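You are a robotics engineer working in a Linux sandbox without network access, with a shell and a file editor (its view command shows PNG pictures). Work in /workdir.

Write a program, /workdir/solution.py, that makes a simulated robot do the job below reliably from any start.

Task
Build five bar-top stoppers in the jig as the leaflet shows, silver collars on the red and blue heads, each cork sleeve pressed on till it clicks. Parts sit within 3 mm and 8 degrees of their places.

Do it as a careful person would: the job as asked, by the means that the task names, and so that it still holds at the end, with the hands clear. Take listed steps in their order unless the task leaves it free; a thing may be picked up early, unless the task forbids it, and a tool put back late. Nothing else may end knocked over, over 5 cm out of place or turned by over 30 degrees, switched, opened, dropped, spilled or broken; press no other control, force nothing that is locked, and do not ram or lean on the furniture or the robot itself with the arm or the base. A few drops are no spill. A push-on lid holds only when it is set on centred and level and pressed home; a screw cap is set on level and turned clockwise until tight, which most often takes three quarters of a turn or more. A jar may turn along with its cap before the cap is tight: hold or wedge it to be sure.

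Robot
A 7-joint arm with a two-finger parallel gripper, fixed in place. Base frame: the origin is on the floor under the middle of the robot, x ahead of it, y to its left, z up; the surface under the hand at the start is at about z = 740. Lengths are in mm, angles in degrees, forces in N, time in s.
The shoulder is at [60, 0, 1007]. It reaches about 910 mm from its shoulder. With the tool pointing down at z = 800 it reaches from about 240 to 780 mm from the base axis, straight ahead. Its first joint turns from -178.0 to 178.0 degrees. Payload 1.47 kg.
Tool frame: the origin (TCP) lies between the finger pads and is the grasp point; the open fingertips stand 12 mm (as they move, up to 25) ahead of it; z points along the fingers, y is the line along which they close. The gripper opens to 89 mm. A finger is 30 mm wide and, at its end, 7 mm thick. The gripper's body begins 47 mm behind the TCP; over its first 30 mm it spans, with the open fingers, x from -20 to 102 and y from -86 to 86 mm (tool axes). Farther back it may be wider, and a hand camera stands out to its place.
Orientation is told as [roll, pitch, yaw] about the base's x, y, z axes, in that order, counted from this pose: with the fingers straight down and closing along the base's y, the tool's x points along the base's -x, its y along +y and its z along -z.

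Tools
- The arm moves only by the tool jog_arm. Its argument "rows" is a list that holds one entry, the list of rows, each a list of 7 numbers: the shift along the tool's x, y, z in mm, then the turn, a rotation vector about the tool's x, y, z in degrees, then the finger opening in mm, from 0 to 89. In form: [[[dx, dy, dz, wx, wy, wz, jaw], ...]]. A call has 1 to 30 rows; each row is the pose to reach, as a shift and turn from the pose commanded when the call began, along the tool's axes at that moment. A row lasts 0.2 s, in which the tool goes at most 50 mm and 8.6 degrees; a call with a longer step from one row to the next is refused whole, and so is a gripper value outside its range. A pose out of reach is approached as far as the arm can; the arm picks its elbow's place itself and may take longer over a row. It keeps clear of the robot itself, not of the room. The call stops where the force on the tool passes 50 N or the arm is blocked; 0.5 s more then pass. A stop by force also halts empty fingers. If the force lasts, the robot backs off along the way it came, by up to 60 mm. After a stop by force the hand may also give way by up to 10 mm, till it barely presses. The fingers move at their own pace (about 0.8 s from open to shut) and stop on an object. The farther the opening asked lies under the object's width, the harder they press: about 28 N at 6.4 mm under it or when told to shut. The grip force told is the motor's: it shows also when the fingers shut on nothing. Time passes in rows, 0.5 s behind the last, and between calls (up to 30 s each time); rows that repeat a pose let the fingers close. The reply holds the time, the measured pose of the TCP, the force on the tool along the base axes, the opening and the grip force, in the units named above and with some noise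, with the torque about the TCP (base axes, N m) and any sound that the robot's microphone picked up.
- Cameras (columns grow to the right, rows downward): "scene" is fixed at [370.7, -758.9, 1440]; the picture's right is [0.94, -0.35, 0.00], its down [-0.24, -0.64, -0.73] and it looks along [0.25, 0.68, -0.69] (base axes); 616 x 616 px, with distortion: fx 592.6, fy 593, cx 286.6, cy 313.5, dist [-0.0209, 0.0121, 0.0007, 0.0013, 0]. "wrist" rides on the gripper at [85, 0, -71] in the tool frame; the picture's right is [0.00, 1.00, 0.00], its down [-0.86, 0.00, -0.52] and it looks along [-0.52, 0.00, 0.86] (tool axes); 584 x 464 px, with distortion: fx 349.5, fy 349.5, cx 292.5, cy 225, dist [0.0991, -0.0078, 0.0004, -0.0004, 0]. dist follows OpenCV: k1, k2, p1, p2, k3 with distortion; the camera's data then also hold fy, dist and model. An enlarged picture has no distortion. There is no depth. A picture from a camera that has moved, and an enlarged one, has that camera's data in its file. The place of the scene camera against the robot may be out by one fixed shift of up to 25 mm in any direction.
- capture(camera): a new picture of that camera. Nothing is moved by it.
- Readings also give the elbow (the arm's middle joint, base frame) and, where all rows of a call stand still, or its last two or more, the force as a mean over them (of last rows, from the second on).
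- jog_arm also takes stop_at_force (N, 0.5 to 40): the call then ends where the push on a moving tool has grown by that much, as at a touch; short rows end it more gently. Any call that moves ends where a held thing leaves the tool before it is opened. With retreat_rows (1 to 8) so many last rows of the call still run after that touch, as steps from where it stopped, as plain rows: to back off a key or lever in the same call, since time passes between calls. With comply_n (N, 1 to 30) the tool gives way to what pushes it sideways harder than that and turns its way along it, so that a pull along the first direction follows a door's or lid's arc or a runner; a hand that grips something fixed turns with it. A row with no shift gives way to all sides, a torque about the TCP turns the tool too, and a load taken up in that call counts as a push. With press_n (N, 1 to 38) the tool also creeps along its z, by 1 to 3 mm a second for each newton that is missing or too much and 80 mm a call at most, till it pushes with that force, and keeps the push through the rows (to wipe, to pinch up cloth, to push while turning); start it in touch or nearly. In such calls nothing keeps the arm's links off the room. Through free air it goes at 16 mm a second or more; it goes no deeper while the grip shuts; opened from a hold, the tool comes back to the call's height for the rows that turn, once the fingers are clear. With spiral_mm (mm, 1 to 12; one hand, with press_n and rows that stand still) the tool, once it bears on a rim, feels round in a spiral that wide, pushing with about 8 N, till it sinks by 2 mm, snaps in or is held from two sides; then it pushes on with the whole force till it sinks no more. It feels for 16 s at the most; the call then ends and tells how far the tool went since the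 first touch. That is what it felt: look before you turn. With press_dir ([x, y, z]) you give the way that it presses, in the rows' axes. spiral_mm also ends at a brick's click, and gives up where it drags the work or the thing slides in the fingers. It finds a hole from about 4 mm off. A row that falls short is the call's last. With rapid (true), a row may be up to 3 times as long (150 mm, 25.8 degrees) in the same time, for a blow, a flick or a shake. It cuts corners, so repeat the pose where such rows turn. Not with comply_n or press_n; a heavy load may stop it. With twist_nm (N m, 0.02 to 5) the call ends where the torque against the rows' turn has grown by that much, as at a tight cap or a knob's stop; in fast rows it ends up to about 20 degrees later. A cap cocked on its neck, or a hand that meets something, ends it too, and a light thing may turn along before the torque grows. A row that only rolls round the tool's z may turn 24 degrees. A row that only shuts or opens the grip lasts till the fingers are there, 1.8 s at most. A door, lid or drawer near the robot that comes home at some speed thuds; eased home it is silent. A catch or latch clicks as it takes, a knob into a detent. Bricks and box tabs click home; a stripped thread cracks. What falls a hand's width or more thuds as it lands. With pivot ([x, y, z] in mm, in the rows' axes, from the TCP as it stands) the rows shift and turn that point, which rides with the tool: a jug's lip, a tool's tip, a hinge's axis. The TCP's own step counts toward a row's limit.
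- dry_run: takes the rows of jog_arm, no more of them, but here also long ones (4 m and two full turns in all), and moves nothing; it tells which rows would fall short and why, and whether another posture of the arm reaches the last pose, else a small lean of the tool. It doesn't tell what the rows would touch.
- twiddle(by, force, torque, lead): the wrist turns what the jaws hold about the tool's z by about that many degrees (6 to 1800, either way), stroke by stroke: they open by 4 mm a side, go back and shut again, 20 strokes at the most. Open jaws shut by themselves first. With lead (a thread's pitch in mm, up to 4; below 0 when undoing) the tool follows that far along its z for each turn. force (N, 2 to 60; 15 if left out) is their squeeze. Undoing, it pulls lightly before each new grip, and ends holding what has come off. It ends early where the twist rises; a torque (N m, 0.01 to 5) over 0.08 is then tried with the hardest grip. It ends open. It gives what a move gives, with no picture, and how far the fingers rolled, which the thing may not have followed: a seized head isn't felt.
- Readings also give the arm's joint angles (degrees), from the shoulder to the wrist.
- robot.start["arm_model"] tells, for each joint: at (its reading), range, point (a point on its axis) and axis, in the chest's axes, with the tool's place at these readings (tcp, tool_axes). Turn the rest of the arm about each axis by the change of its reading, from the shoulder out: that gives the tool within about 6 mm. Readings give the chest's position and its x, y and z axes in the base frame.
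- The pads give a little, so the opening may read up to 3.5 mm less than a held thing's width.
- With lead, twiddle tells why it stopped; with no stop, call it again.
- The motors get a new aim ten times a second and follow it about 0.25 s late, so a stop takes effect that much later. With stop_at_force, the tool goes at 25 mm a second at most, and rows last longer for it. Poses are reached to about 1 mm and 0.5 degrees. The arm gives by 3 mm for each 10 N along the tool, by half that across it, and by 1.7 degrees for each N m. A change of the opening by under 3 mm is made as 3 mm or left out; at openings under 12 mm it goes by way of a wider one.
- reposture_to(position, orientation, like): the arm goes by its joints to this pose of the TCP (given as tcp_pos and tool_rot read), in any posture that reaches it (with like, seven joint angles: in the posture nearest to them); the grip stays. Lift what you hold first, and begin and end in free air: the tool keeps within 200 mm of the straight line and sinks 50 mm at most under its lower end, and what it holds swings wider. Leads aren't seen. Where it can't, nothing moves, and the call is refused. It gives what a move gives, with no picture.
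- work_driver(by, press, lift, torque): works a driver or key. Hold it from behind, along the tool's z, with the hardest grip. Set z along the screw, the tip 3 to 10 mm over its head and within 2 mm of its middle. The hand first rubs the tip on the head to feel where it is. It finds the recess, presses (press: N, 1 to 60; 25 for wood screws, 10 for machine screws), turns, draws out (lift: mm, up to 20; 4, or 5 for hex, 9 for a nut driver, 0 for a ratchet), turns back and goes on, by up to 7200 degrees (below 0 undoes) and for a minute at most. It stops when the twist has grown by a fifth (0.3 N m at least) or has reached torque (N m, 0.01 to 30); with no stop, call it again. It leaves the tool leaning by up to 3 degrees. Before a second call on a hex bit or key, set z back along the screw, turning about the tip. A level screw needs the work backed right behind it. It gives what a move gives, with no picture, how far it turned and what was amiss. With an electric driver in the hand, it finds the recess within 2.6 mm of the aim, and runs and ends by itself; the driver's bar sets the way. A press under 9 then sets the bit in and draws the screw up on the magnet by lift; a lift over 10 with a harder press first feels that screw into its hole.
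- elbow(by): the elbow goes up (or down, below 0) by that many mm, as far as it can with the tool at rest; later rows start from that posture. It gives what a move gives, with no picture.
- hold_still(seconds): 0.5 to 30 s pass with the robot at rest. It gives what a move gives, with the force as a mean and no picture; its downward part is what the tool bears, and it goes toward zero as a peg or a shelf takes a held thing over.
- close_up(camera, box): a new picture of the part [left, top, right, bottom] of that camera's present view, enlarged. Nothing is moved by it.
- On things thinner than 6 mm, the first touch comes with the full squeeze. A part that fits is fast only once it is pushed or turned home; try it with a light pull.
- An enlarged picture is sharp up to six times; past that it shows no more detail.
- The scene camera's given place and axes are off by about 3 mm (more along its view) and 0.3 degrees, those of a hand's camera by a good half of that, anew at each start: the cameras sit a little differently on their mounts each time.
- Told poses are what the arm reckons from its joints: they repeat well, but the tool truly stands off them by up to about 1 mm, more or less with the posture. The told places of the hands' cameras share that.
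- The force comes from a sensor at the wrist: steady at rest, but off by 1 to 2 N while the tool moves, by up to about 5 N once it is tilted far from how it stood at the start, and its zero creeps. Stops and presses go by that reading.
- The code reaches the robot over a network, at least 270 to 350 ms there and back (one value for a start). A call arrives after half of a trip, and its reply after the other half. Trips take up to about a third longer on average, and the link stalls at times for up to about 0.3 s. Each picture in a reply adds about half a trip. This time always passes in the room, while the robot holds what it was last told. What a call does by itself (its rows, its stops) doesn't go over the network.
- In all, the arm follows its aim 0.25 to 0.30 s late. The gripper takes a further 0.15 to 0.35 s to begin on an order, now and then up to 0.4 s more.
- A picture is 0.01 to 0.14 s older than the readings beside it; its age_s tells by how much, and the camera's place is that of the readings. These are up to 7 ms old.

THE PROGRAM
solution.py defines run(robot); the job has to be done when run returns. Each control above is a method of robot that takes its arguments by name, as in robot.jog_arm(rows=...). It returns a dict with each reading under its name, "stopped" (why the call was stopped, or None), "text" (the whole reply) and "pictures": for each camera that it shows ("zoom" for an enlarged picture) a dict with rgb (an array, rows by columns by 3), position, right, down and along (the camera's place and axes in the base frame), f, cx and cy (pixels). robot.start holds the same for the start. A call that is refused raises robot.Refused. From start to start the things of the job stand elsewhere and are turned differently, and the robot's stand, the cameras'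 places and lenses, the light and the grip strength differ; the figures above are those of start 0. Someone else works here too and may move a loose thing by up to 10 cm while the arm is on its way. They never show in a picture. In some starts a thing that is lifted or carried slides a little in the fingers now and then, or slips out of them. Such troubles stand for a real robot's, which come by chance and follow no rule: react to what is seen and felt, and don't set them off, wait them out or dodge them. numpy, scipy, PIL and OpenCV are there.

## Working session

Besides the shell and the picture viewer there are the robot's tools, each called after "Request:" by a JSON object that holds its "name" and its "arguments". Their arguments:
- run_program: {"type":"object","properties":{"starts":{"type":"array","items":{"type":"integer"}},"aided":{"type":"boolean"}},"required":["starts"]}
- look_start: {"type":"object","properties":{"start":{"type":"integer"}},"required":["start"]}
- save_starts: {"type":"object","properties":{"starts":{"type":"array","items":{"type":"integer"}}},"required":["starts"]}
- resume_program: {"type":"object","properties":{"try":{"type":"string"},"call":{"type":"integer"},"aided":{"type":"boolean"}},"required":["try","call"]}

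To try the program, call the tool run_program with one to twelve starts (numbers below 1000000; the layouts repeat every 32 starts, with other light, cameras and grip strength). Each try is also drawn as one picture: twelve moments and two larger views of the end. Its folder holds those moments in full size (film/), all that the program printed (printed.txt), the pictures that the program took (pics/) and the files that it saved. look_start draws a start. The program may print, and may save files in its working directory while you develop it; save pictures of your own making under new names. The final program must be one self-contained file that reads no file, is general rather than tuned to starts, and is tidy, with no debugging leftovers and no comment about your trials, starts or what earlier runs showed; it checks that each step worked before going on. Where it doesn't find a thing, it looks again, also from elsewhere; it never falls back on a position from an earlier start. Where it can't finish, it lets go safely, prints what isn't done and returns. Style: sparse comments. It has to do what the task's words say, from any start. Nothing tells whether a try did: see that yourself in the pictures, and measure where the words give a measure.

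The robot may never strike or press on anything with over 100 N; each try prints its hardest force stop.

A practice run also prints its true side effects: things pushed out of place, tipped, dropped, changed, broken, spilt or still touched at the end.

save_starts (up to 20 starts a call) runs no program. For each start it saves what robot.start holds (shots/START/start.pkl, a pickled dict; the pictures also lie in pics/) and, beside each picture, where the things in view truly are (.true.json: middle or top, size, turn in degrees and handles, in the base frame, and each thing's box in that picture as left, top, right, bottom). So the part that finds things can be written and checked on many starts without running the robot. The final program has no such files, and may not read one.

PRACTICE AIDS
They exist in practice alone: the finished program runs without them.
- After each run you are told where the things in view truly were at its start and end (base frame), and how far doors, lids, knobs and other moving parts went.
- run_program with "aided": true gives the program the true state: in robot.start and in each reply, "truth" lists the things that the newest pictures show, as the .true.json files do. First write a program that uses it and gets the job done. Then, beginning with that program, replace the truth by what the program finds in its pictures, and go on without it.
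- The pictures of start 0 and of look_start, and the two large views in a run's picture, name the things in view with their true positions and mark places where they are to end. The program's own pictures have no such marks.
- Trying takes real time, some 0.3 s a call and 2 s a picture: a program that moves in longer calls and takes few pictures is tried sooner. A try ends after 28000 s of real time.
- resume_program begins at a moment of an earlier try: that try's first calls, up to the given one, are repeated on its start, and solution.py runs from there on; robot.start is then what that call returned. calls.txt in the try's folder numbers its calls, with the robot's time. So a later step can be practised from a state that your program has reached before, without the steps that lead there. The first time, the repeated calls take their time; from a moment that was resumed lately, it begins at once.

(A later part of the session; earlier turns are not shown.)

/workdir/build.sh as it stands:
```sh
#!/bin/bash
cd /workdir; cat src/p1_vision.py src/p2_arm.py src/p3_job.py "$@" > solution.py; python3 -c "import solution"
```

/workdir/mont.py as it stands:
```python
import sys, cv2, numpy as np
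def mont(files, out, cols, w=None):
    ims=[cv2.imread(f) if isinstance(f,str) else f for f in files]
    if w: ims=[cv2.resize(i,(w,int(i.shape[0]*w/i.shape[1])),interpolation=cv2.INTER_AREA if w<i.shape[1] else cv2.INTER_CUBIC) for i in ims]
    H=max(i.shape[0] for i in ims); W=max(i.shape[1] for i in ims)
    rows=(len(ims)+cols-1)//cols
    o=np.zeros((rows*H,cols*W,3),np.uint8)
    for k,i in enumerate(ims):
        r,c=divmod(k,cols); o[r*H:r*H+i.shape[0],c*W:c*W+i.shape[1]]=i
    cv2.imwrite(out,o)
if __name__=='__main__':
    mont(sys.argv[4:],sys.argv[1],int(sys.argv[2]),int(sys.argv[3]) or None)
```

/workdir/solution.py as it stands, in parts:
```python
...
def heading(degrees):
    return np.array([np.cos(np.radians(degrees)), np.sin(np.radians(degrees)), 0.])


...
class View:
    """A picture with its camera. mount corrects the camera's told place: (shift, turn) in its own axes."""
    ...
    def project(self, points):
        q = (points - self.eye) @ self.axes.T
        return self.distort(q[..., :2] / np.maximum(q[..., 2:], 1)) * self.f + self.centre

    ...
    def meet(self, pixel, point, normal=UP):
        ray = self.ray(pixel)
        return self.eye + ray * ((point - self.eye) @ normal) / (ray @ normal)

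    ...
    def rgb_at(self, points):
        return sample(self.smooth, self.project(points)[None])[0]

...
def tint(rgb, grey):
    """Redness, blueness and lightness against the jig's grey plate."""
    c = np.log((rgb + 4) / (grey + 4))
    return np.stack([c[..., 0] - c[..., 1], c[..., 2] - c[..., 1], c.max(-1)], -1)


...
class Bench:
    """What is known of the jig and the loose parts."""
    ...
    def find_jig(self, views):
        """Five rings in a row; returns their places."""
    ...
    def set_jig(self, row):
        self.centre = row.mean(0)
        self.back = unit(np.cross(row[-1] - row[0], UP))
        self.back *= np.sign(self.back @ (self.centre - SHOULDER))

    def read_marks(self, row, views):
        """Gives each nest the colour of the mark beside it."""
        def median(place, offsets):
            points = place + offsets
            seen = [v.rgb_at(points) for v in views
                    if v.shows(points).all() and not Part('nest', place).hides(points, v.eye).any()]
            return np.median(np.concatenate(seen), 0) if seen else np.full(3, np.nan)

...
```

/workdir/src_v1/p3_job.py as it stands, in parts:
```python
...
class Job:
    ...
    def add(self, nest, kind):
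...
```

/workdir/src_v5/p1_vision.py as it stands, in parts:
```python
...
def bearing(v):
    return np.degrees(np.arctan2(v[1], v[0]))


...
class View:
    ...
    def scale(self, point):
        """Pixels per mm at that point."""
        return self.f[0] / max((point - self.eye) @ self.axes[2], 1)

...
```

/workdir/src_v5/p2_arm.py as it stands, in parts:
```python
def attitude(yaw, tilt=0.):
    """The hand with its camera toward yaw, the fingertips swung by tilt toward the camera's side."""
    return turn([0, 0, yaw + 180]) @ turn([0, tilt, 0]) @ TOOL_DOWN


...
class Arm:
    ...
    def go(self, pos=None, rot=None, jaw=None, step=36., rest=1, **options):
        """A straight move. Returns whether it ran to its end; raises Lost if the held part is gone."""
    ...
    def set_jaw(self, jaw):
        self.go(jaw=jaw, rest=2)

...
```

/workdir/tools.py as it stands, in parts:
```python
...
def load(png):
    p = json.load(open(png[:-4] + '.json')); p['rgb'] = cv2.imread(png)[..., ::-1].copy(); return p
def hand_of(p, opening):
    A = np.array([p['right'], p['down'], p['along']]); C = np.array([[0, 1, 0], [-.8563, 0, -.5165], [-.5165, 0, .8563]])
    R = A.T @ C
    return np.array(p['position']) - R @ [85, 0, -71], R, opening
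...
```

View /tmp/m29.png

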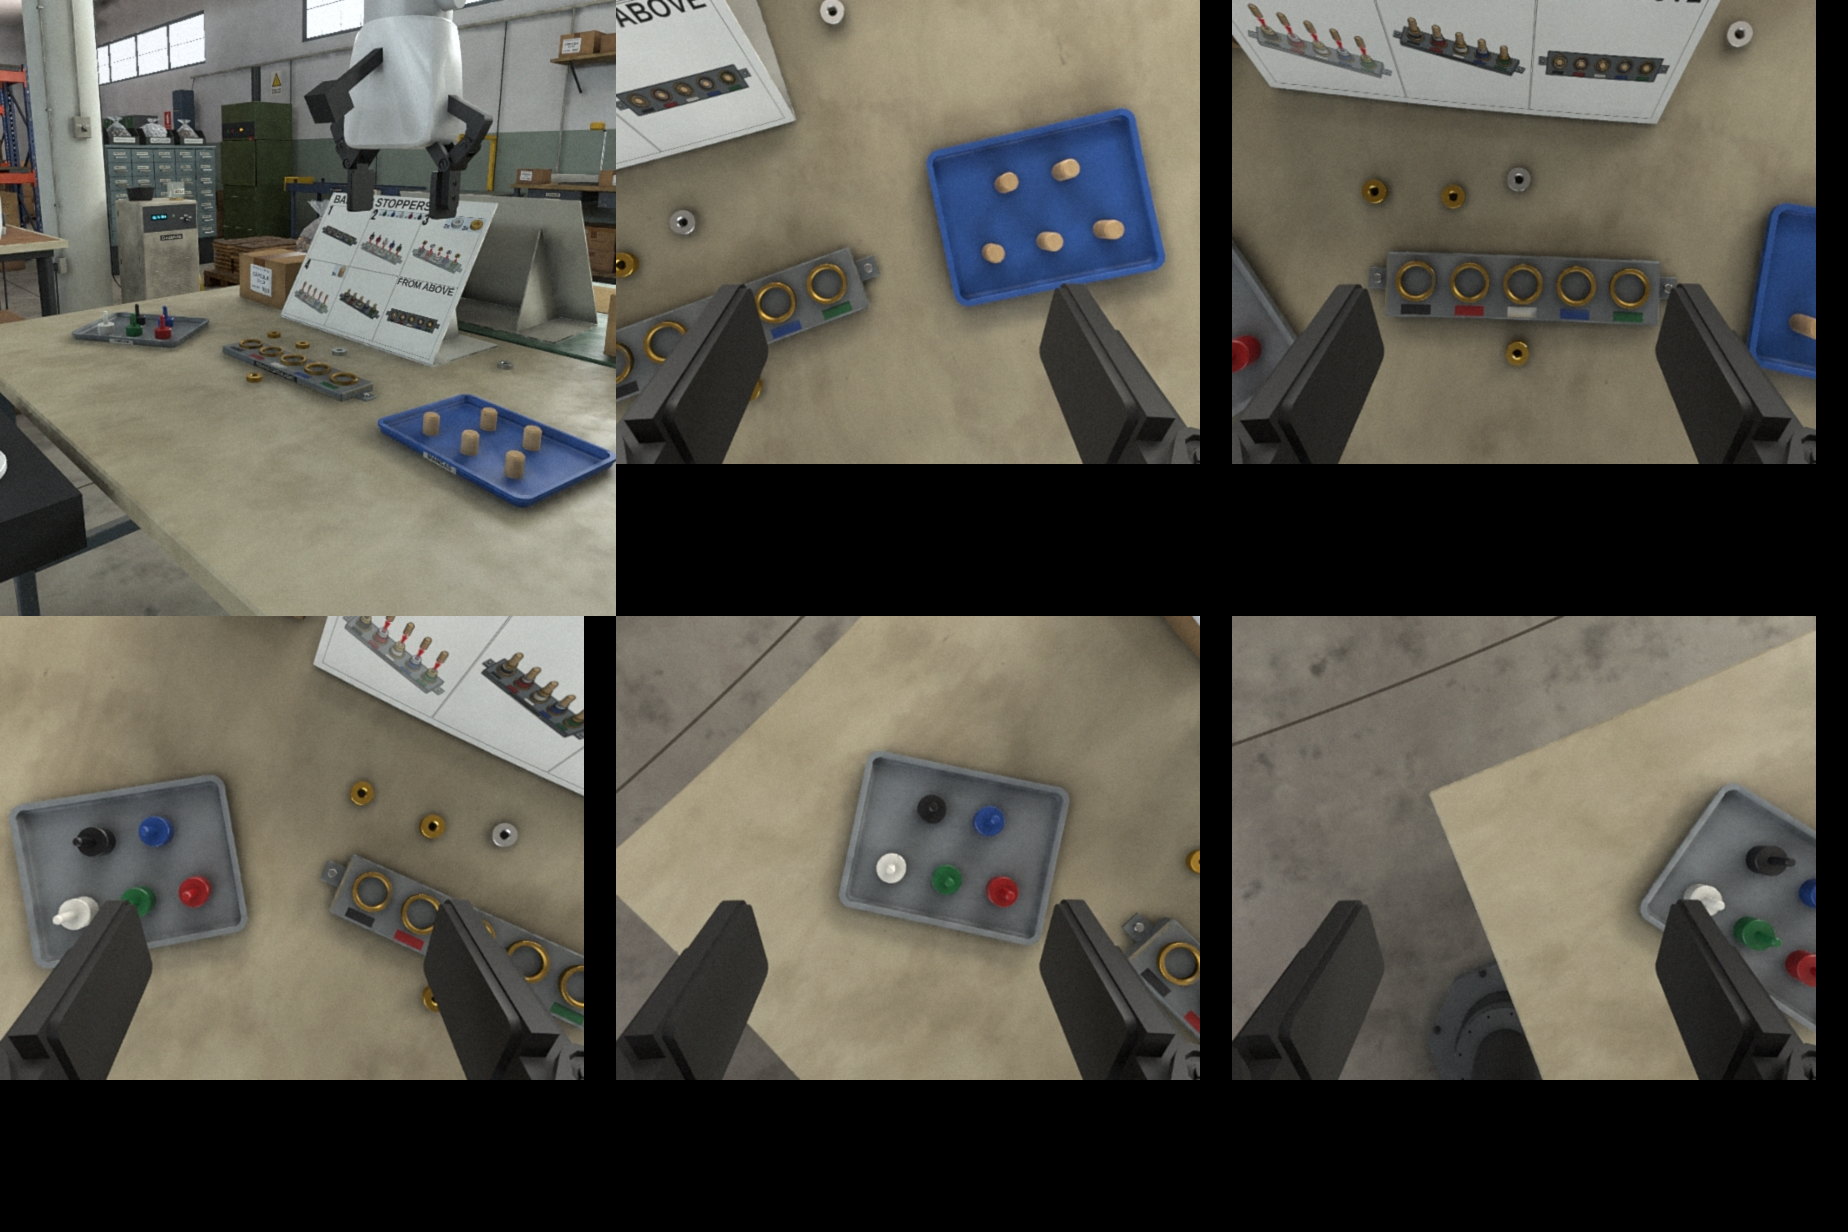

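```bash
cd /workdir && ls shots | tr '\n' ' '; echo; cat tools.py | head -80; cat src/dev.py; cat tr.sh; cat anom.py; cat pic.py
```

```text
0 1 10 11 12 13 14 15 2 3 4 5 6 7 8 9 
import json, glob, cv2, numpy as np, re
np.set_printoptions(precision=2, suppress=True, linewidth=200)
def load(png):
    p = json.load(open(png[:-4] + '.json')); p['rgb'] = cv2.imread(png)[..., ::-1].copy(); return p
def hand_of(p, opening):
    A = np.array([p['right'], p['down'], p['along']]); C = np.array([[0, 1, 0], [-.8563, 0, -.5165], [-.5165, 0, .8563]])
    R = A.T @ C
    return np.array(p['position']) - R @ [85, 0, -71], R, opening
def truth(s):
    T = {}
    for f in glob.glob(f'/workdir/shots/{s % 32}/pics/*.true.json'):
        for t in json.load(open(f))['things']:
            k = t['name'].split()[-1]
            if k in ('head', 'collar', 'sleeve'): T[tuple(t['centre'])] = k
    return [(k, np.array(c)) for c, k in T.items()]
def draw(v, parts, others=()):
    im = np.clip(v.rgb[..., ::-1], 0, 255).astype(np.uint8).copy()
    for p in parts:
        _, px, _, o = v.model(p, others)
        for u, oo in zip(px, o): cv2.circle(im, tuple(u.round().astype(int)), 0 if v.scale(p.middle) < 3 else 1, (0, 255, 0) if oo else (255, 255, 0), -1)
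    return im
import os
def vec(s): return np.array([float(x) for x in s.replace(',', ' ').split()])
def info(d):
    l=[l for l in open(d+'/trace.txt') if l.startswith('mount')][0]
    f=lambda k: vec(re.search(k+r' \[(.*?)\]',l).group(1))
    return f('mount'), f('grey'), float((re.search(r'table (\S+)',l) or [0,740.3])[1])
def picmap(d):
    calls=[]; o=89
    for l in open(d+'/trace.txt'):
        if (m:=re.search(r' o(\d+\.\d) g',l)): o=float(m.group(1))
        if (m:=re.match(r'  \[(\d+)\] (capture|close_up)',l)): calls.append((int(m.group(1)),o))
    pics=sorted(glob.glob(d+'/pics/*.png'), key=lambda f:int(os.path.basename(f).split('_')[0]))[-len(calls):]
    return {c:(p,o) for (c,o),p in zip(calls,pics)}


# ---- development trace ----
import sys
np.set_printoptions(precision=2, suppress=True, linewidth=220)
_N = [0]; _P = [0]
class _Spy:
    def __init__(s, r): s._r = r; s.start = r.start; s.Refused = r.Refused
    def __getattr__(s, name):
        def call(**kw):
            r = getattr(s._r, name)(**kw); _N[0] += 1
            if 'tcp_pos' in r:
                extra = {k: v for k, v in kw.items() if k not in ('rows', 'position', 'orientation', 'like', 'press_dir')}
                known = ('stopped', 'text', 't', 'tcp_pos', 'tool_rot', 'force', 'wrist_torque', 'opening', 'grip_force', 'joint angles', 'elbow', "joints allow a turn about the tool's z of", 'chest position', 'chest axes', 'truth', 'pictures')
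                _LOG.write(f"  [{_N[0]}] t{r['t']} {name[:4]} {extra or ''} p{r['tcp_pos']} r{r['tool_rot']} F{r['force']} o{r['opening']} g{r['grip_force']} j{np.round(r['joint angles']).astype(int).tolist()} {(r['stopped'] or '').replace('the force on the tool changed by as much as was asked', 'TOUCH').split('; the comm')[0][:150]} {({k: v for k, v in r.items() if k not in known and not k.startswith('stopped') and (k != 'mean force' or extra)}) or ''}\n")
            else:
                near = ''
                if name == 'close_up' and r.get('truth'):
                    T = r['truth']['things'] if isinstance(r['truth'], dict) else r['truth']
                    T = [t for t in T if t['name'].split()[-1] in STEPS and 'centre' in t]
                    if T:
                        t = min(T, key=lambda t: np.linalg.norm(np.array(t['centre']) - _P[0] + [0, 0, 20]))
                        near = f"true {t['name'].split()[-1]} {t['centre']} tilt {t.get('tilt')}"
                _LOG.write(f"  [{_N[0]}] {name} {r['text'][:150] if name == 'dry_run' else near}\n")
            if 'tcp_pos' in r: _P[0] = np.array(r['tcp_pos'])
            return r
        return call
def _show(x):
    if isinstance(x, Part): return f"<{x.kind} {x.colour} {x.pos} ax{x.axis} s{x.support:.2f}>"
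    if isinstance(x, Nest): return f"<nest {x.colour} {x.pos}>"
    if isinstance(x, View): return 'view'
    if isinstance(x, Grip): return f'<grip {x.cost:.1f} {x.tcp} {_show(x.rot)} {x.opening}>'
    if isinstance(x, np.ndarray) and x.shape == (3, 3): return f"<yaw {bearing(np.cross(UP, x[:, 1])):.0f} tilt {np.degrees(np.arcsin(x[2, 0])):.1f}>"
    if isinstance(x, (tuple, list)): return '(' + ', '.join(map(_show, x)) + ')'
    return str(x).replace('\n', '')
def _trace(name):
    f = getattr(Job, name, None)
    if f is None: return
    def g(self, *a, **k):
        try: r = f(self, *a, **k)
        except Exception as e:
            _LOG.write(f"{name} {_show(a)} !! {e!r}\n"); raise
        _LOG.write(f"{name} {_show(a)} -> {_show(r)}\n")
        if name in ('sight', 'grasp'): _LOG.write(f"held {_show(self.held)}\n")
        if name == 'search': _LOG.write(f"found {_show([p for p in self.bench.loose if p.kind == a[0]])}\n")
        if name == 'inspect': _LOG.write(f"stack {a[0].colour} {len(a[0].stack)} of {a[1]} {a[0].clicked}\n")
        if name == 'set_up': _LOG.write(f"mount {self.arm.mount} grey {self.bench.grey} table {self.bench.table:.2f} nests {_show(self.bench.nests)}\nloose {_show(self.bench.loose)}\n")
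        return r
    setattr(Job, name, g)
for _n in 'set_up locate plan_grasp grasp sight fit_held inspect insert push_top put_down plan_put_down'.split(): _trace(_n)
def _btrace(name):
    f = getattr(Bench, name)
    def g(self, *a, **k):
        import time; t = time.process_time(); r = f(self, *a, **k)
        _LOG.write(f"{name} {_show(a[1:])} -> {_show(r)} {time.process_time() - t:.0f}s\n"); return r
    setattr(Bench, name, g)
_btrace('suspects'); _btrace('resolve')
_LOG = sys.stdout
_match = View.match
def _m(self, part, *a, **k):
    r = _match(self, part, *a, **k)
    if part.kind != 'nest' and sys._getframe(1).f_code.co_name in ('grasp', 'sight', 'inspect'): _LOG.write(f"    match@{_N[0]} {_show(r)} d{r.pos - part.pos}\n")
    return r
View.match = _m
_run = run
def run(robot):
    global _LOG
    _LOG = open('trace.txt', 'w', buffering=1)
    _run(_Spy(robot))
#!/bin/bash
# usage: tr.sh runNumber [sed range]
f=runs/$1/trace.txt; sed -n "${2:-1,9999}p" $f | sed -e 's/ j\[[^]]*\]//' -e 's/stopped in row [0-9]*: the force on the tool changed.\{0,16\}/TOUCH/' -e 's/stop_at_force/saf/' -e "s/'//g" -e 's/, /,/g' -e 's/  */ /g' | cut -c1-${3:-230}
import sys, glob, re, numpy as np
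def vec(s): return np.array([float(x) for x in s.split()])
for d in sorted(glob.glob(f'runs/{sys.argv[1]}*'), key=lambda d: int(d.split('start')[1])):
    L = open(d + '/trace.txt').read().split('\n'); out = []; call = 0; held = None; sights = 0; prev = ''
    for i, l in enumerate(L):
        m = re.match(r'  \[(\d+)\]', l)
        if m:
            call = m.group(1)
            st = re.search(r'stopped in row \d+: ([^{]*)', l)
            if st and not re.match('TOUCH|it sank|it snap', st.group(1)): out.append(f'@{call} STOP {st.group(1)[:70]}')
            h = re.search(r"'heard': '([^']*)'", l)
            if h and h.group(1) != 'snap': out.append(f'@{call} heard {h.group(1)}')
        elif l.startswith('held <'):
            m = re.match(r'held <(\w+) \w+ \[(.*?)\] ax\[(.*?)\] s(\S+)>', l); p, a = vec(m.group(2)), vec(m.group(3))
            if prev.startswith('grasp'): sights = 0
            else:
                sights += 1
                if sights > 1: out.append(f'@{call} resight {m.group(1)}')
                if np.linalg.norm(p - held[0]) > 1 or np.linalg.norm(a - held[1]) > .04: out.append(f'@{call} slide {m.group(1)} {np.round(p - held[0], 1)} {np.degrees(np.arcsin(np.cross(held[1], a)[1])):.0f}deg')
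            held = p, a
        elif l.startswith('fit_held') and float(re.search(r' s(\S+)>', l).group(1)) < 0.65: out.append(f'@{call} weak {l[19:32]} {l[-6:]}')
        elif l.startswith('resolve'): out.append(f"@{call} resolve {l.split()[1][2:]} {re.sub(r'  *', ' ', l.split('->')[1].split(']', 1)[-1]).strip()}")
        elif l.startswith('suspects'): out.append(f"@{call} suspects {l.count('<')} {l.split()[-1]}")
        elif '!!' in l or (re.match('grasp|insert', l) and re.search('-> (False|None)', l)) or re.match('push_top|put_down|search', l): out.append(f"@{call} {l.split()[0]} {re.sub(r'[<(]', '', ' '.join(l.split()[1:3]))} {l.split('!!' if '!!' in l else '->')[-1][:30]}")
        elif l.startswith('stack') and l.split()[2] != l.split()[4]: out.append(f'@{call} {l}')
        prev = l
    T = '\n'.join(L); g = re.findall(r' g(\d\d\.\d)', T)
    print(d[5:], f"grip {np.median([float(x) for x in g]) if g else 0:.0f} spirals {T.count('spiral_mm')} snaps {T.count('snap')} repos {T.count(' repo ')} |", '; '.join(out), '|', open(d + '/printed.txt').read().strip()[:200])
import sys,subprocess
from tools import *
d='runs/'+sys.argv[1]; M=picmap(d)
subprocess.run(['python3','mont.py','o.png',sys.argv[2],sys.argv[3]]+[M[int(c)][0] for c in sys.argv[4:]])
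```

Request:
{"name": "save_starts", "arguments": {"starts": [16,17,18,19,20,21,22,23,24,25,26,27,28,29,30,31]}}

```text
shots/16: start.pkl, pics/000_scene.true.json, pics/000_wrist.true.json
shots/17: start.pkl, pics/000_scene.true.json, pics/000_wrist.true.json
shots/18: start.pkl, pics/000_scene.true.json, pics/000_wrist.true.json
shots/19: start.pkl, pics/000_scene.true.json, pics/000_wrist.true.json
shots/20: start.pkl, pics/000_scene.true.json, pics/000_wrist.true.json
shots/21: start.pkl, pics/000_scene.true.json, pics/000_wrist.true.json
shots/22: start.pkl, pics/000_scene.true.json, pics/000_wrist.true.json
shots/23: start.pkl, pics/000_scene.true.json, pics/000_wrist.true.json
shots/24: start.pkl, pics/000_scene.true.json, pics/000_wrist.true.json
shots/25: start.pkl, pics/000_scene.true.json, pics/000_wrist.true.json
shots/26: start.pkl, pics/000_scene.true.json, pics/000_wrist.true.json
shots/27: start.pkl, pics/000_scene.true.json, pics/000_wrist.true.json
shots/28: start.pkl, pics/000_scene.true.json, pics/000_wrist.true.json
shots/29: start.pkl, pics/000_scene.true.json, pics/000_wrist.true.json
shots/30: start.pkl, pics/000_scene.true.json, pics/000_wrist.true.json
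shots/31: start.pkl, pics/000_scene.true.json, pics/000_wrist.true.json
```

```bash
cd /workdir && python3 - <<'EOF'
import json,glob
names=set()
for s in range(32):
    for f in glob.glob(f'shots/{s}/pics/*.true.json'):
        for t in json.load(open(f))['things']:
            names.add(t['name'])
            if t['name']=='leaflet': print(s,{k:v for k,v in t.items() if k!='name'})
print(names)
EOF
python3 mont.py /tmp/all.png 8 240 $(for s in $(seq 0 31); do echo shots/$s/pics/000_scene.png; done); ls runs | tr '\n' ' '
```

```text
{'cork sleeve', 'stopper collar', 'head tray', 'stopper head', 'sleeve tray'}
002_start0 003_start0 004_start0 005_start0 005_start1 005_start10 005_start11 005_start12 005_start13 005_start15 005_start2 005_start4 005_start5 005_start6 005_start8 006_start0 007_start0 008_start0 009_start0 010_start0 011_start0 012_start0 012_start1 012_start2 012_start3 013_start1 013_start10 013_start4 013_start5 013_start6 013_start7 013_start8 013_start9 014_start0 014_start11 014_start12 014_start13 014_start14 014_start15 014_start2 014_start35 015_start33 015_start36 015_start37 015_start38 015_start39 015_start40 016_start32 016_start34 016_start41 016_start42 016_start43 016_start44 017_start45 017_start46 017_start47 017_start65 017_start67 017_start68 017_start69 017_start70 017_start71 017_start72 017_start73 017_start74 018_start47 018_start65 018_start69 018_start70 018_start75 018_start76 018_start78 019_start47 019_start64 019_start66 019_start69 019_start70 019_start75 019_start78 020_start100 020_start103 020_start104 020_start64 020_start69 020_start78 020_start79 021_start16 021_start17 021_start18 021_start19 021_start20 021_start21 021_start22 021_start23 022_start24 022_start25 022_start26 022_start27 022_start28 022_start29 022_start30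 022_start31 
```

View /tmp/all.png

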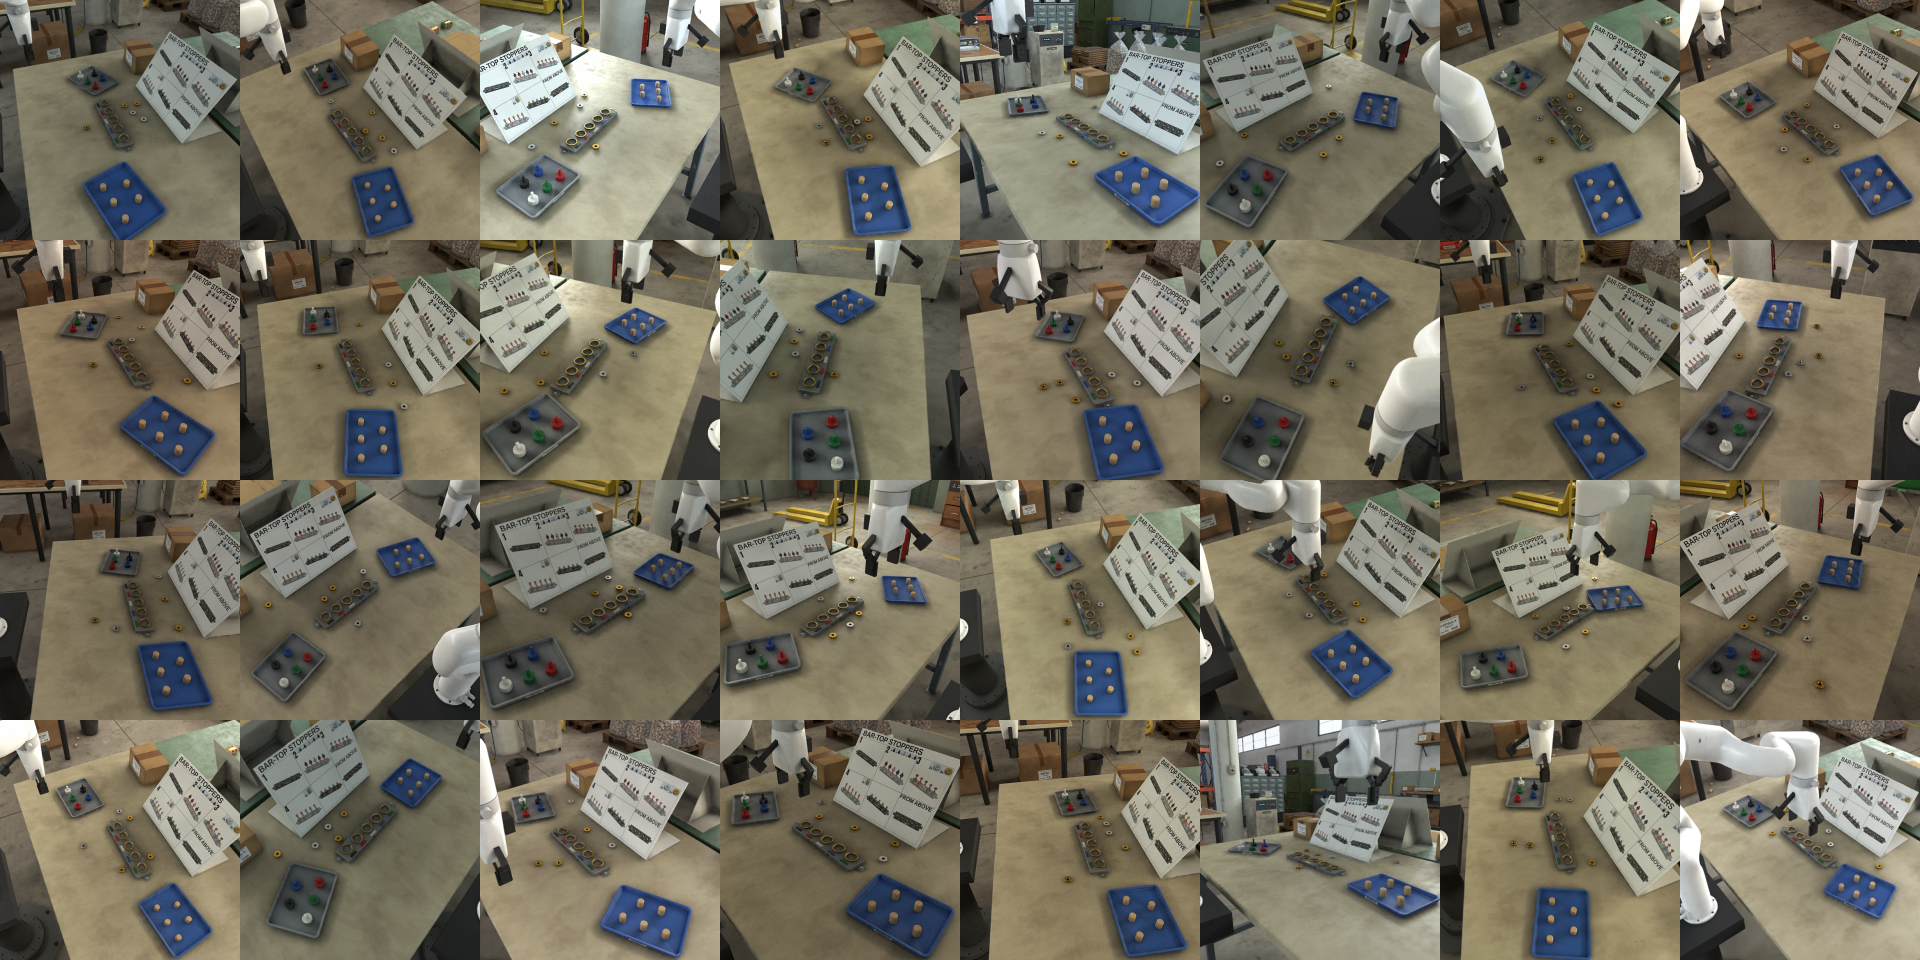

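```bash
cd /workdir && cat > t_leaf.py <<'EOF'
from tools import *
import solution as S, pickle
d='runs/022_start29/pics/'
P=sorted(glob.glob(d+'*_wrist.png'))
v=S.View(load(P[2]))
for px in [(1272-1232,86),(1657-1232,124)]:
    print(v.meet(px,S.UP*740))
sc=S.View(load(d+'000_scene.png'))
print([sc.meet(p,S.UP*740) for p in [(281,317),(434,365)]])
# rectangle fit from the scene view
from scipy.optimize import least_squares
obs=np.array([(281,317),(434,365),(497,203),(333,192)])
def corners(x):
    b=S.heading(x[2]); a=np.cross(b,S.UP); up=S.UP*np.cos(np.radians(x[5]))+b*np.sin(np.radians(x[5]))
    o=np.array([x[0],x[1],740])
    return np.array([o-a*x[3]/2,o+a*x[3]/2,o+a*x[3]/2+up*x[4],o-a*x[3]/2+up*x[4]])
r=least_squares(lambda x:(sc.project(corners(x))-obs).ravel(),[817,80,0,420,297,25]);print(r.x,r.fun)
for s in (18,28):
    pass
EOF
python3 t_leaf.py; ls runs/021_start16/pics/*_wrist.png | head -12; cat runs/021_start16/pics/002_wrist.json
```

```text
[792.06 303.84 740.  ]
[ 770.39 -124.14  740.  ]
[array([807.03, 332.25, 740.  ]), array([799.44, -93.67, 740.  ])]
[803.45 119.52  -1.13 426.63 313.67  29.59] [ 0.05 -0.07 -0.05  0.05  0.05 -0.36 -0.06  0.47]
runs/021_start16/pics/000_wrist.png
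runs/021_start16/pics/002_wrist.png
runs/021_start16/pics/005_wrist.png
runs/021_start16/pics/007_wrist.png
runs/021_start16/pics/009_wrist.png
runs/021_start16/pics/012_wrist.png
runs/021_start16/pics/015_wrist.png
runs/021_start16/pics/017_wrist.png
runs/021_start16/pics/020_wrist.png
runs/021_start16/pics/022_wrist.png
runs/021_start16/pics/025_wrist.png
runs/021_start16/pics/048_wrist.png
{"position": [355.5, 511.2, 1145.5], "right": [0.8665, -0.4992, 0.0001], "down": [-0.4992, -0.8665, -0.0002], "along": [0.0002, 0.0001, -1.0], "f": 349.5, "cx": 292.5, "cy": 225.0, "fy": 349.5, "dist": [0.0991, -0.0078, 0.0004, -0.0004, 0], "model": "radial", "age_s": 0.042}
```

```bash
cd /workdir && cat > src/probe.py <<'EOF'


def run(robot):
    arm = Arm(robot)
    scene = View(robot.start['pictures']['scene'])
    arm.go(rot=attitude(bearing(arm.pos - scene.eye)))
    for o in (89, 60, 40, 33, 20, 0):
        arm.set_jaw(o); arm.set_jaw(o)
        c = scene.project(arm.pos - 50 * arm.rot[:, 2]); h = 115 * scene.scale(arm.pos)
        box = np.clip(np.round([c[0] - h, c[1] - h, c[0] + h, c[1] + h]), 0, 615).astype(int).tolist()
        v = View(robot.close_up(camera='scene', box=box)['pictures']['zoom'])
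        im = v.rgb[..., ::-1].copy()
        for y in range(-90, 91, 10):
            for z in range(-100, 31, 10):
                cv2.circle(im, tuple(np.round(v.project(arm.pos + arm.rot @ [0, y, z])).astype(int).tolist()), 2 if y % 50 or z % 50 else 4, (0, 255, 255), -1)
        cv2.imwrite(f'jaw{o}.png', im)
EOF
./build.sh src/probe.py
```

```text
(no output)
```

Request:
{"name": "run_program", "arguments": {"starts": [29], "aided": true}}

```text
start 29: the program ran to its end; ended at 28 s after 19 calls; force stops 0; side effects: none; picture: runs/024_start29/film.png
truly, at the start (base frame, mm): stopper head middle [512.0, 431.0, 766.0], turned -56.0 degrees; stopper collar middle [679.0, 102.0, 744.0], turned 72.0 degrees; stopper head middle [505.0, 313.0, 766.0], turned -56.0 degrees; stopper collar middle [862.0, -202.0, 744.0], turned 49.0 degrees; stopper head middle [436.0, 416.0, 766.0], turned -56.0 degrees; stopper collar middle [681.0, 189.0, 744.0], turned -129.0 degrees; stopper head middle [548.0, 378.0, 766.0], turned -56.0 degrees; stopper collar middle [701.0, 29.0, 744.0], turned -34.0 degrees; stopper head middle [471.0, 364.0, 766.0], turned -56.0 degrees; stopper collar middle [506.0, 23.0, 744.0], turned 66.0 degrees; cork sleeve middle [555.0, -278.0, 756.0], turned -98.0 degrees; cork sleeve middle [547.0, -340.0, 756.0], turned -98.0 degrees; cork sleeve middle [538.0, -401.0, 756.0], turned -98.0 degrees; cork sleeve middle [622.0, -318.0, 756.0], turned -98.0 degrees; cork sleeve middle [614.0, -381.0, 756.0], turned -98.0 degrees; sleeve tray middle [582.0, -345.0, 747.0], turned -98.0 degrees
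truly, at the end (base frame, mm): stopper head middle [512.0, 431.0, 766.0], turned -56.0 degrees; stopper collar middle [679.0, 102.0, 744.0], turned 72.0 degrees; stopper head middle [505.0, 313.0, 766.0], turned -56.0 degrees; stopper collar middle [862.0, -202.0, 744.0], turned 49.0 degrees; stopper head middle [436.0, 416.0, 766.0], turned -56.0 degrees; stopper collar middle [681.0, 189.0, 744.0], turned -129.0 degrees; stopper head middle [548.0, 378.0, 766.0], turned -56.0 degrees; stopper collar middle [701.0, 29.0, 744.0], turned -34.0 degrees; stopper head middle [471.0, 364.0, 766.0], turned -56.0 degrees; stopper collar middle [506.0, 23.0, 744.0], turned 66.0 degrees; cork sleeve middle [555.0, -278.0, 756.0], turned -98.0 degrees; cork sleeve middle [547.0, -340.0, 756.0], turned -98.0 degrees; cork sleeve middle [538.0, -401.0, 756.0], turned -98.0 degrees; cork sleeve middle [622.0, -318.0, 756.0], turned -98.0 degrees; cork sleeve middle [614.0, -381.0, 756.0], turned -98.0 degrees; sleeve tray middle [582.0, -345.0, 747.0], turned -98.0 degrees
```

```bash
cd /workdir && ./build.sh && ls -d runs/02[2-9]* && python3 mont.py /tmp/j.png 3 600 $(for o in 89 60 40 33 20 0; do find runs/024_start29 -name jaw$o.png; done)
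```

```text
runs/022_start24
runs/022_start25
runs/022_start26
runs/022_start27
runs/022_start28
runs/022_start29
runs/022_start30
runs/022_start31
runs/024_start29
```

View /tmp/j.png

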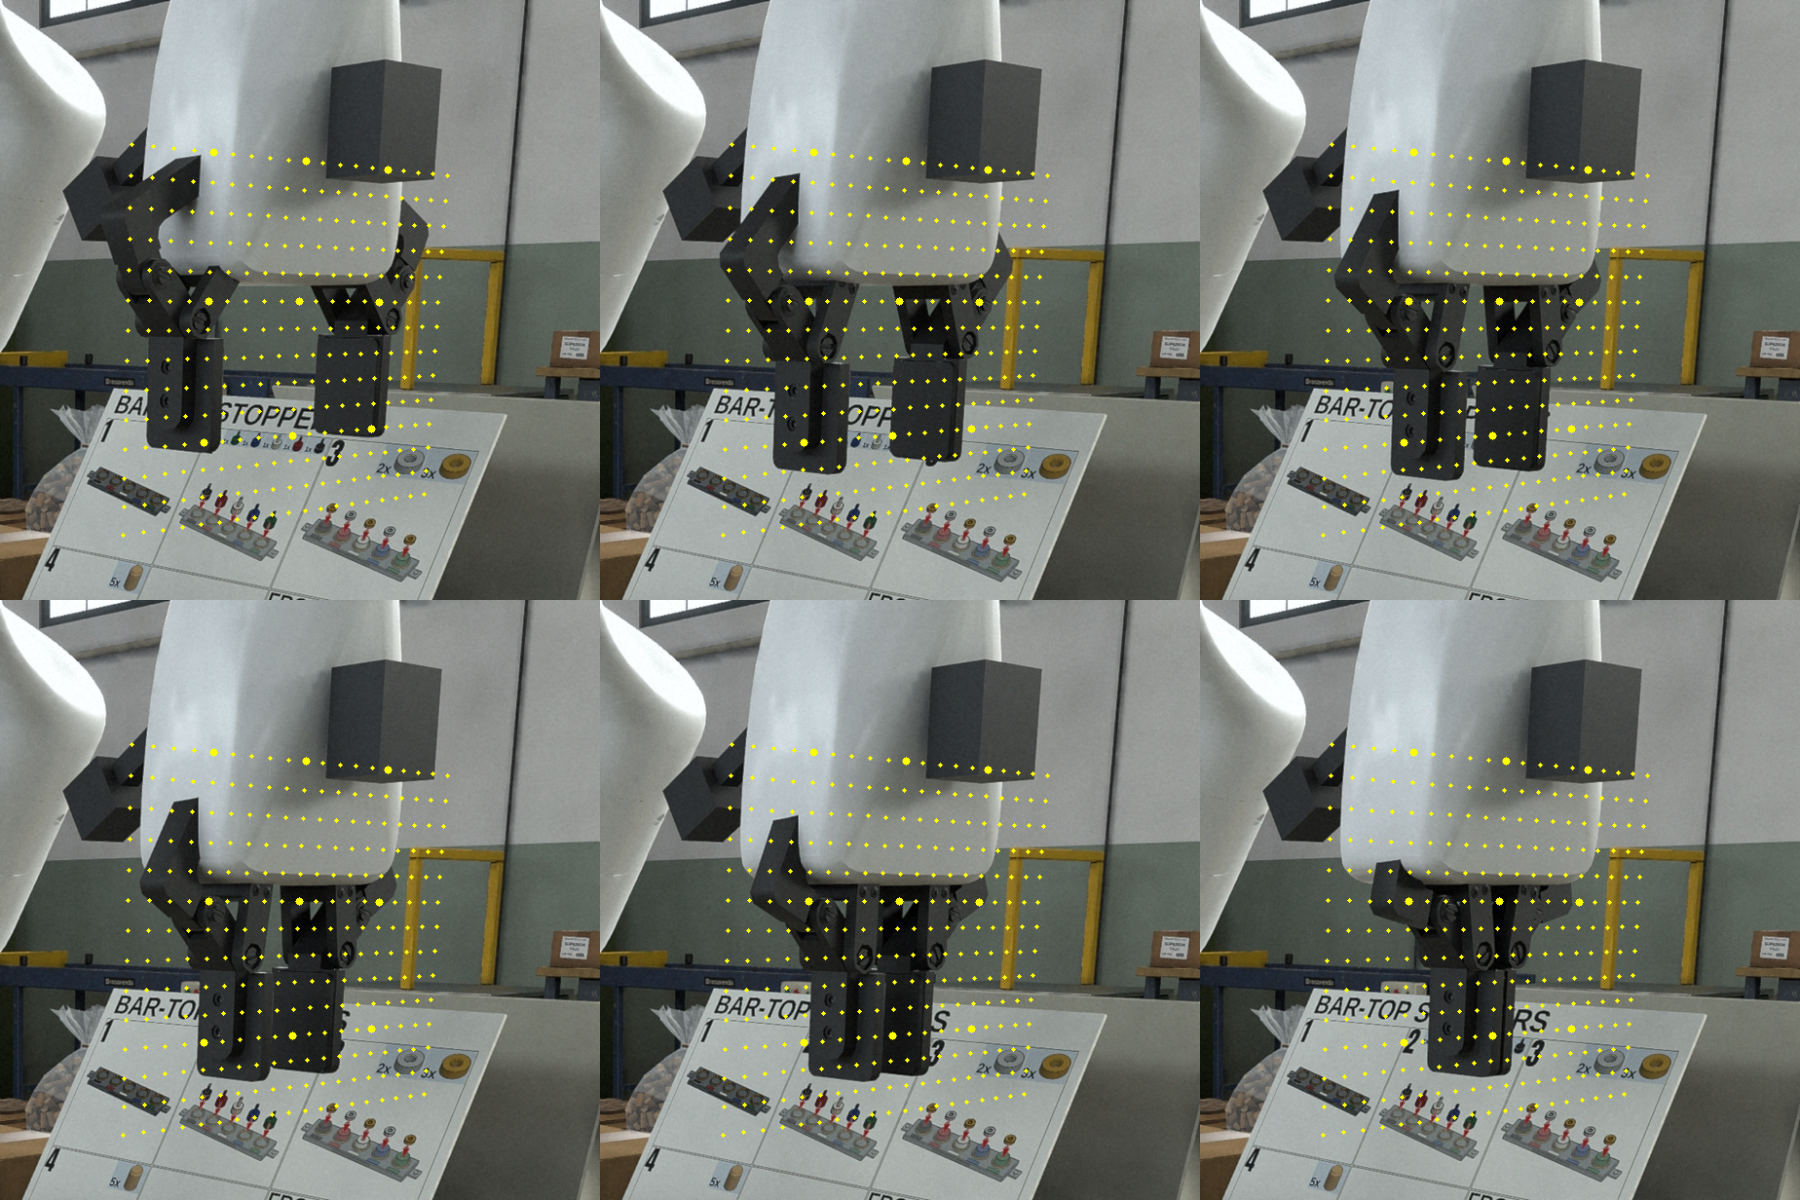

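```bash
cd /workdir && cat > t_leaf0.py <<'EOF'
from tools import *
import solution as S, pickle, sys
from multiprocessing import Pool
def prep(d):
    P=sorted(glob.glob(d+'/pics/*_wrist.png'), key=lambda f:int(os.path.basename(f).split('_')[0]))[1:10]
    if len(P)<9: return None
    pics=[load(p) for p in P]
    views=[S.View(p,hand=hand_of(p,89)) for p in pics]
    b=S.Bench(S.View(load(d+'/pics/000_scene.png')))
    row=b.find_jig(views[:5])
    if row is None: return None
    b.set_jig(row); b.read_marks(row,views[5:])
    return d,P,b.centre,b.back,b.grey
ds=sorted(d for d in glob.glob('runs/0*') if d[5:8] in ('013','014','015','016','017','020','021','022') and os.path.exists(d+'/pics/000_scene.png'))
with Pool(6) as p: R=[r for r in p.map(prep,ds) if r]
pickle.dump(R,open('tmp/leafprep.pkl','wb')); print(len(R),len(ds))
for d,P,c,back,grey in R:
    v=S.View(load(P[2])); 
    t=S.tint(v.smooth,grey)
    bench=np.median(S.tint(v.rgb_at(np.array([[c[0]-90,c[1]+y,740] for y in range(-60,61,10)])),grey),0)
    bench2=np.median(S.tint(v.rgb_at(np.array([[c[0]+120,c[1]+y,740] for y in range(-160,161,10)])),grey),0)
    top=t[:30].reshape(-1,3); top=top[top[:,2]>np.percentile(top[:,2],60)]
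    print(d[5:],c,bench,bench2,np.median(top,0))
EOF
nproc; time python3 t_leaf0.py
```

```text
2
61 63
013_start1 [633.76 -28.45 753.14] [ 0.07 -0.16  0.5 ] [ 0.07 -0.16  0.31] [-0.02  0.01  0.85]
013_start10 [585.13 -78.14 753.86] [ 0.08 -0.17  0.69] [ 0.08 -0.17  0.59] [-0.    0.    1.14]
013_start4 [ 583.46 -130.1   753.56] [ 0.07 -0.17  0.6 ] [ 0.07 -0.17  0.47] [-0.01  0.    0.95]
013_start5 [584.94 120.88 753.08] [ 0.08 -0.17  0.76] [ 0.07 -0.17  0.65] [-0.01 -0.    1.16]
013_start6 [634.99 -80.74 753.61] [ 0.08 -0.16  0.72] [ 0.07 -0.16  0.59] [-0.    0.01  1.15]
013_start7 [587.63 -80.64 753.7 ] [ 0.08 -0.17  0.67] [ 0.07 -0.17  0.48] [-0.   -0.    0.97]
013_start8 [635.87 -30.92 754.1 ] [ 0.08 -0.16  0.74] [ 0.07 -0.15  0.57] [-0.01  0.01  1.05]
013_start9 [636.2  -79.19 753.13] [ 0.08 -0.16  0.65] [ 0.07 -0.15  0.49] [-0.01  0.01  1.07]
014_start0 [633.22 -79.77 753.13] [ 0.08 -0.19  0.56] [ 0.07 -0.18  0.39] [-0.01 -0.01  0.93]
014_start11 [634.14 -79.35 753.39] [ 0.08 -0.17  0.71] [ 0.07 -0.17  0.5 ] [-0.    0.    1.03]
014_start12 [ 359.18 -541.39  754.21] [ 0.09 -0.17  0.47] [ 0.08 -0.17  0.52] [0.01 0.   1.07]
014_start13 [633.49 -79.38 754.18] [ 0.09 -0.17  0.68] [ 0.09 -0.17  0.49] [ 0.01 -0.    1.03]
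014_start14 [585.66  70.83 754.8 ] [ 0.08 -0.16  0.63] [ 0.07 -0.16  0.47] [-0.01 -0.    1.03]
014_start15 [ 584.25 -130.13  755.41] [ 0.07 -0.16  0.48] [ 0.07 -0.16  0.51] [-0.04  0.    1.09]
014_start2 [633.26  70.72 753.46] [ 0.1  -0.18  0.65] [ 0.09 -0.18  0.49] [ 0.02 -0.01  0.96]
014_start35 [635.92 -29.   753.17] [ 0.08 -0.17  0.57] [ 0.07 -0.16  0.35] [-0.01  0.01  0.85]
015_start33 [633.01 -30.   755.78] [ 0.08 -0.17  0.6 ] [ 0.07 -0.16  0.4 ] [-0.01  0.    0.94]
015_start36 [ 584.94 -127.68  754.51] [ 0.09 -0.17  0.71] [ 0.07 -0.17  0.5 ] [-0.01  0.    0.94]
015_start37 [584.56 120.02 753.6 ] [ 0.09 -0.17  0.61] [ 0.08 -0.18  0.53] [ 0.   -0.01  1.06]
015_start38 [637.97 -80.38 753.2 ] [ 0.08 -0.17  0.7 ] [ 0.08 -0.16  0.54] [-0.01  0.    1.05]
015_start39 [584.24 -81.33 752.85] [ 0.07 -0.16  0.48] [ 0.06 -0.15  0.34] [-0.03  0.01  0.85]
015_start40 [634.45 -30.22 753.3 ] [ 0.07 -0.17  0.62] [ 0.07 -0.16  0.42] [-0.02  0.02  0.92]
016_start32 [633.66 -75.14 752.97] [ 0.09 -0.19  0.73] [ 0.08 -0.19  0.47] [-0.   -0.02  1.09]
016_start34 [633.91  68.5  752.78] [ 0.08 -0.17  0.58] [ 0.08 -0.16  0.38] [-0.01  0.01  0.88]
016_start41 [635.03 -77.39 754.69] [ 0.08 -0.17  0.69] [ 0.07 -0.16  0.43] [ 0.06 -0.15  0.89]
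016_start42 [582.17 -80.2  752.73] [ 0.07 -0.16  0.65] [ 0.07 -0.16  0.49] [-0.01  0.01  0.93]
016_start43 [636.38 -78.98 753.56] [ 0.08 -0.17  0.64] [ 0.07 -0.18  0.49] [-0.  0.  1.]
016_start44 [ 356.93 -542.74  753.86] [ 0.07 -0.16  0.48] [ 0.06 -0.17  0.51] [-0.01 -0.01  1.06]
017_start45 [633.99 -79.9  753.25] [ 0.08 -0.16  0.64] [ 0.07 -0.16  0.51] [-0.02 -0.    1.01]
017_start46 [587.77  71.37 753.97] [ 0.08 -0.16  0.64] [ 0.08 -0.16  0.52] [-0.01  0.01  1.15]
017_start65 [637.36 -33.12 751.88] [ 0.08 -0.17  0.55] [ 0.07 -0.16  0.38] [-0.01  0.01  0.81]
017_start67 [635.11 -28.75 754.19] [ 0.09 -0.16  0.67] [ 0.08 -0.16  0.52] [0.   0.01 0.99]
017_start68 [ 586.06 -130.96  752.68] [ 0.09 -0.17  0.62] [ 0.08 -0.17  0.45] [0.   0.   0.96]
017_start69 [586.47 120.07 755.24] [ 0.08 -0.17  0.67] [ 0.08 -0.17  0.58] [-0.    0.01  1.02]
017_start71 [583.21 -80.23 754.89] [ 0.08 -0.16  0.71] [ 0.08 -0.17  0.54] [-0.   -0.    1.12]
017_start72 [636.53 -30.09 753.17] [ 0.07 -0.16  0.63] [ 0.07 -0.16  0.47] [-0.01  0.01  0.95]
017_start73 [635.92 -80.83 753.59] [ 0.07 -0.17  0.6 ] [ 0.07 -0.16  0.47] [-0.01 -0.    0.94]
017_start74 [585.16 -79.56 753.27] [ 0.08 -0.16  0.59] [ 0.08 -0.16  0.46] [-0.01  0.01  0.94]
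020_start100 [ 582.65 -131.46  754.15] [ 0.07 -0.16  0.65] [ 0.06 -0.16  0.44] [-0.02  0.01  0.95]
020_start103 [586.34 -78.92 753.77] [ 0.08 -0.17  0.65] [ 0.07 -0.17  0.47] [-0.01  0.    0.92]
020_start104 [636.18 -31.05 753.09] [ 0.08 -0.17  0.7 ] [ 0.08 -0.17  0.51] [-0.   -0.    1.15]
020_start64 [636.28 -80.16 753.61] [ 0.08 -0.18  0.63] [ 0.08 -0.18  0.47] [-0.01 -0.    1.1 ]
020_start69 [586.57 119.92 755.06] [ 0.08 -0.17  0.66] [ 0.08 -0.17  0.58] [-0.    0.    1.01]
020_start78 [586.9   69.49 753.82] [ 0.08 -0.17  0.85] [ 0.07 -0.18  0.54] [-0.01 -0.01  1.03]
020_start79 [ 586.22 -133.05  753.35] [ 0.08 -0.16  0.53] [ 0.08 -0.18  0.52] [ 0.   -0.01  1.07]
021_start16 [637.03  69.13 751.55] [ 0.08 -0.18  0.56] [ 0.08 -0.17  0.39] [-0.01 -0.    0.87]
021_start17 [585.76  16.89 754.28] [ 0.09 -0.17  0.7 ] [ 0.08 -0.17  0.51] [-0.    0.    1.03]
021_start18 [584.71  19.87 753.61] [ 0.07 -0.17  0.69] [ 0.06 -0.17  0.55] [-0.02 -0.    1.11]
021_start19 [ 636.44 -129.74  755.36] [ 0.08 -0.17  0.52] [ 0.07 -0.17  0.43] [-0.  -0.   0.9]
021_start20 [635.92 -30.13 754.82] [ 0.09 -0.18  0.66] [ 0.08 -0.17  0.49] [-0.   -0.    0.96]
021_start21 [585.47  19.96 754.76] [ 0.08 -0.16  0.63] [ 0.08 -0.17  0.52] [-0.    0.01  1.09]
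021_start22 [584.37 120.41 753.71] [ 0.07 -0.16  0.62] [ 0.07 -0.16  0.49] [-0.02  0.02  1.09]
021_start23 [686.84 -80.65 754.54] [ 0.07 -0.16  0.77] [ 0.07 -0.16  0.61] [-0.02  0.01  1.14]
022_start24 [687.16 -26.97 754.56] [ 0.08 -0.18  0.65] [ 0.07 -0.17  0.45] [-0.02  0.    0.91]
022_start25 [586.15  20.94 752.66] [ 0.09 -0.16  0.62] [ 0.09 -0.16  0.38] [ 0.01 -0.    0.85]
022_start26 [586.67 -78.71 755.39] [ 0.08 -0.16  0.68] [ 0.07 -0.15  0.5 ] [-0.02  0.01  1.08]
022_start27 [584.19  20.49 753.96] [ 0.08 -0.17  0.61] [ 0.07 -0.17  0.48] [-0.01 -0.    0.95]
022_start28 [635.72 -82.36 755.91] [ 0.07 -0.17  0.71] [ 0.07 -0.17  0.54] [-0.01  0.01  1.13]
022_start29 [585.65  20.83 754.19] [ 0.09 -0.17  0.33] [ 0.08 -0.18  0.48] [ 0.01 -0.02  0.97]
022_start30 [585.58 -81.57 753.72] [ 0.07 -0.17  0.63] [ 0.06 -0.16  0.39] [-0.03  0.03  1.01]
022_start31 [585.78  19.83 752.86] [ 0.08 -0.17  0.63] [ 0.07 -0.17  0.46] [-0.   -0.    0.93]
real	1m19.680s
user	2m16.862s
sys	0m4.212s
```

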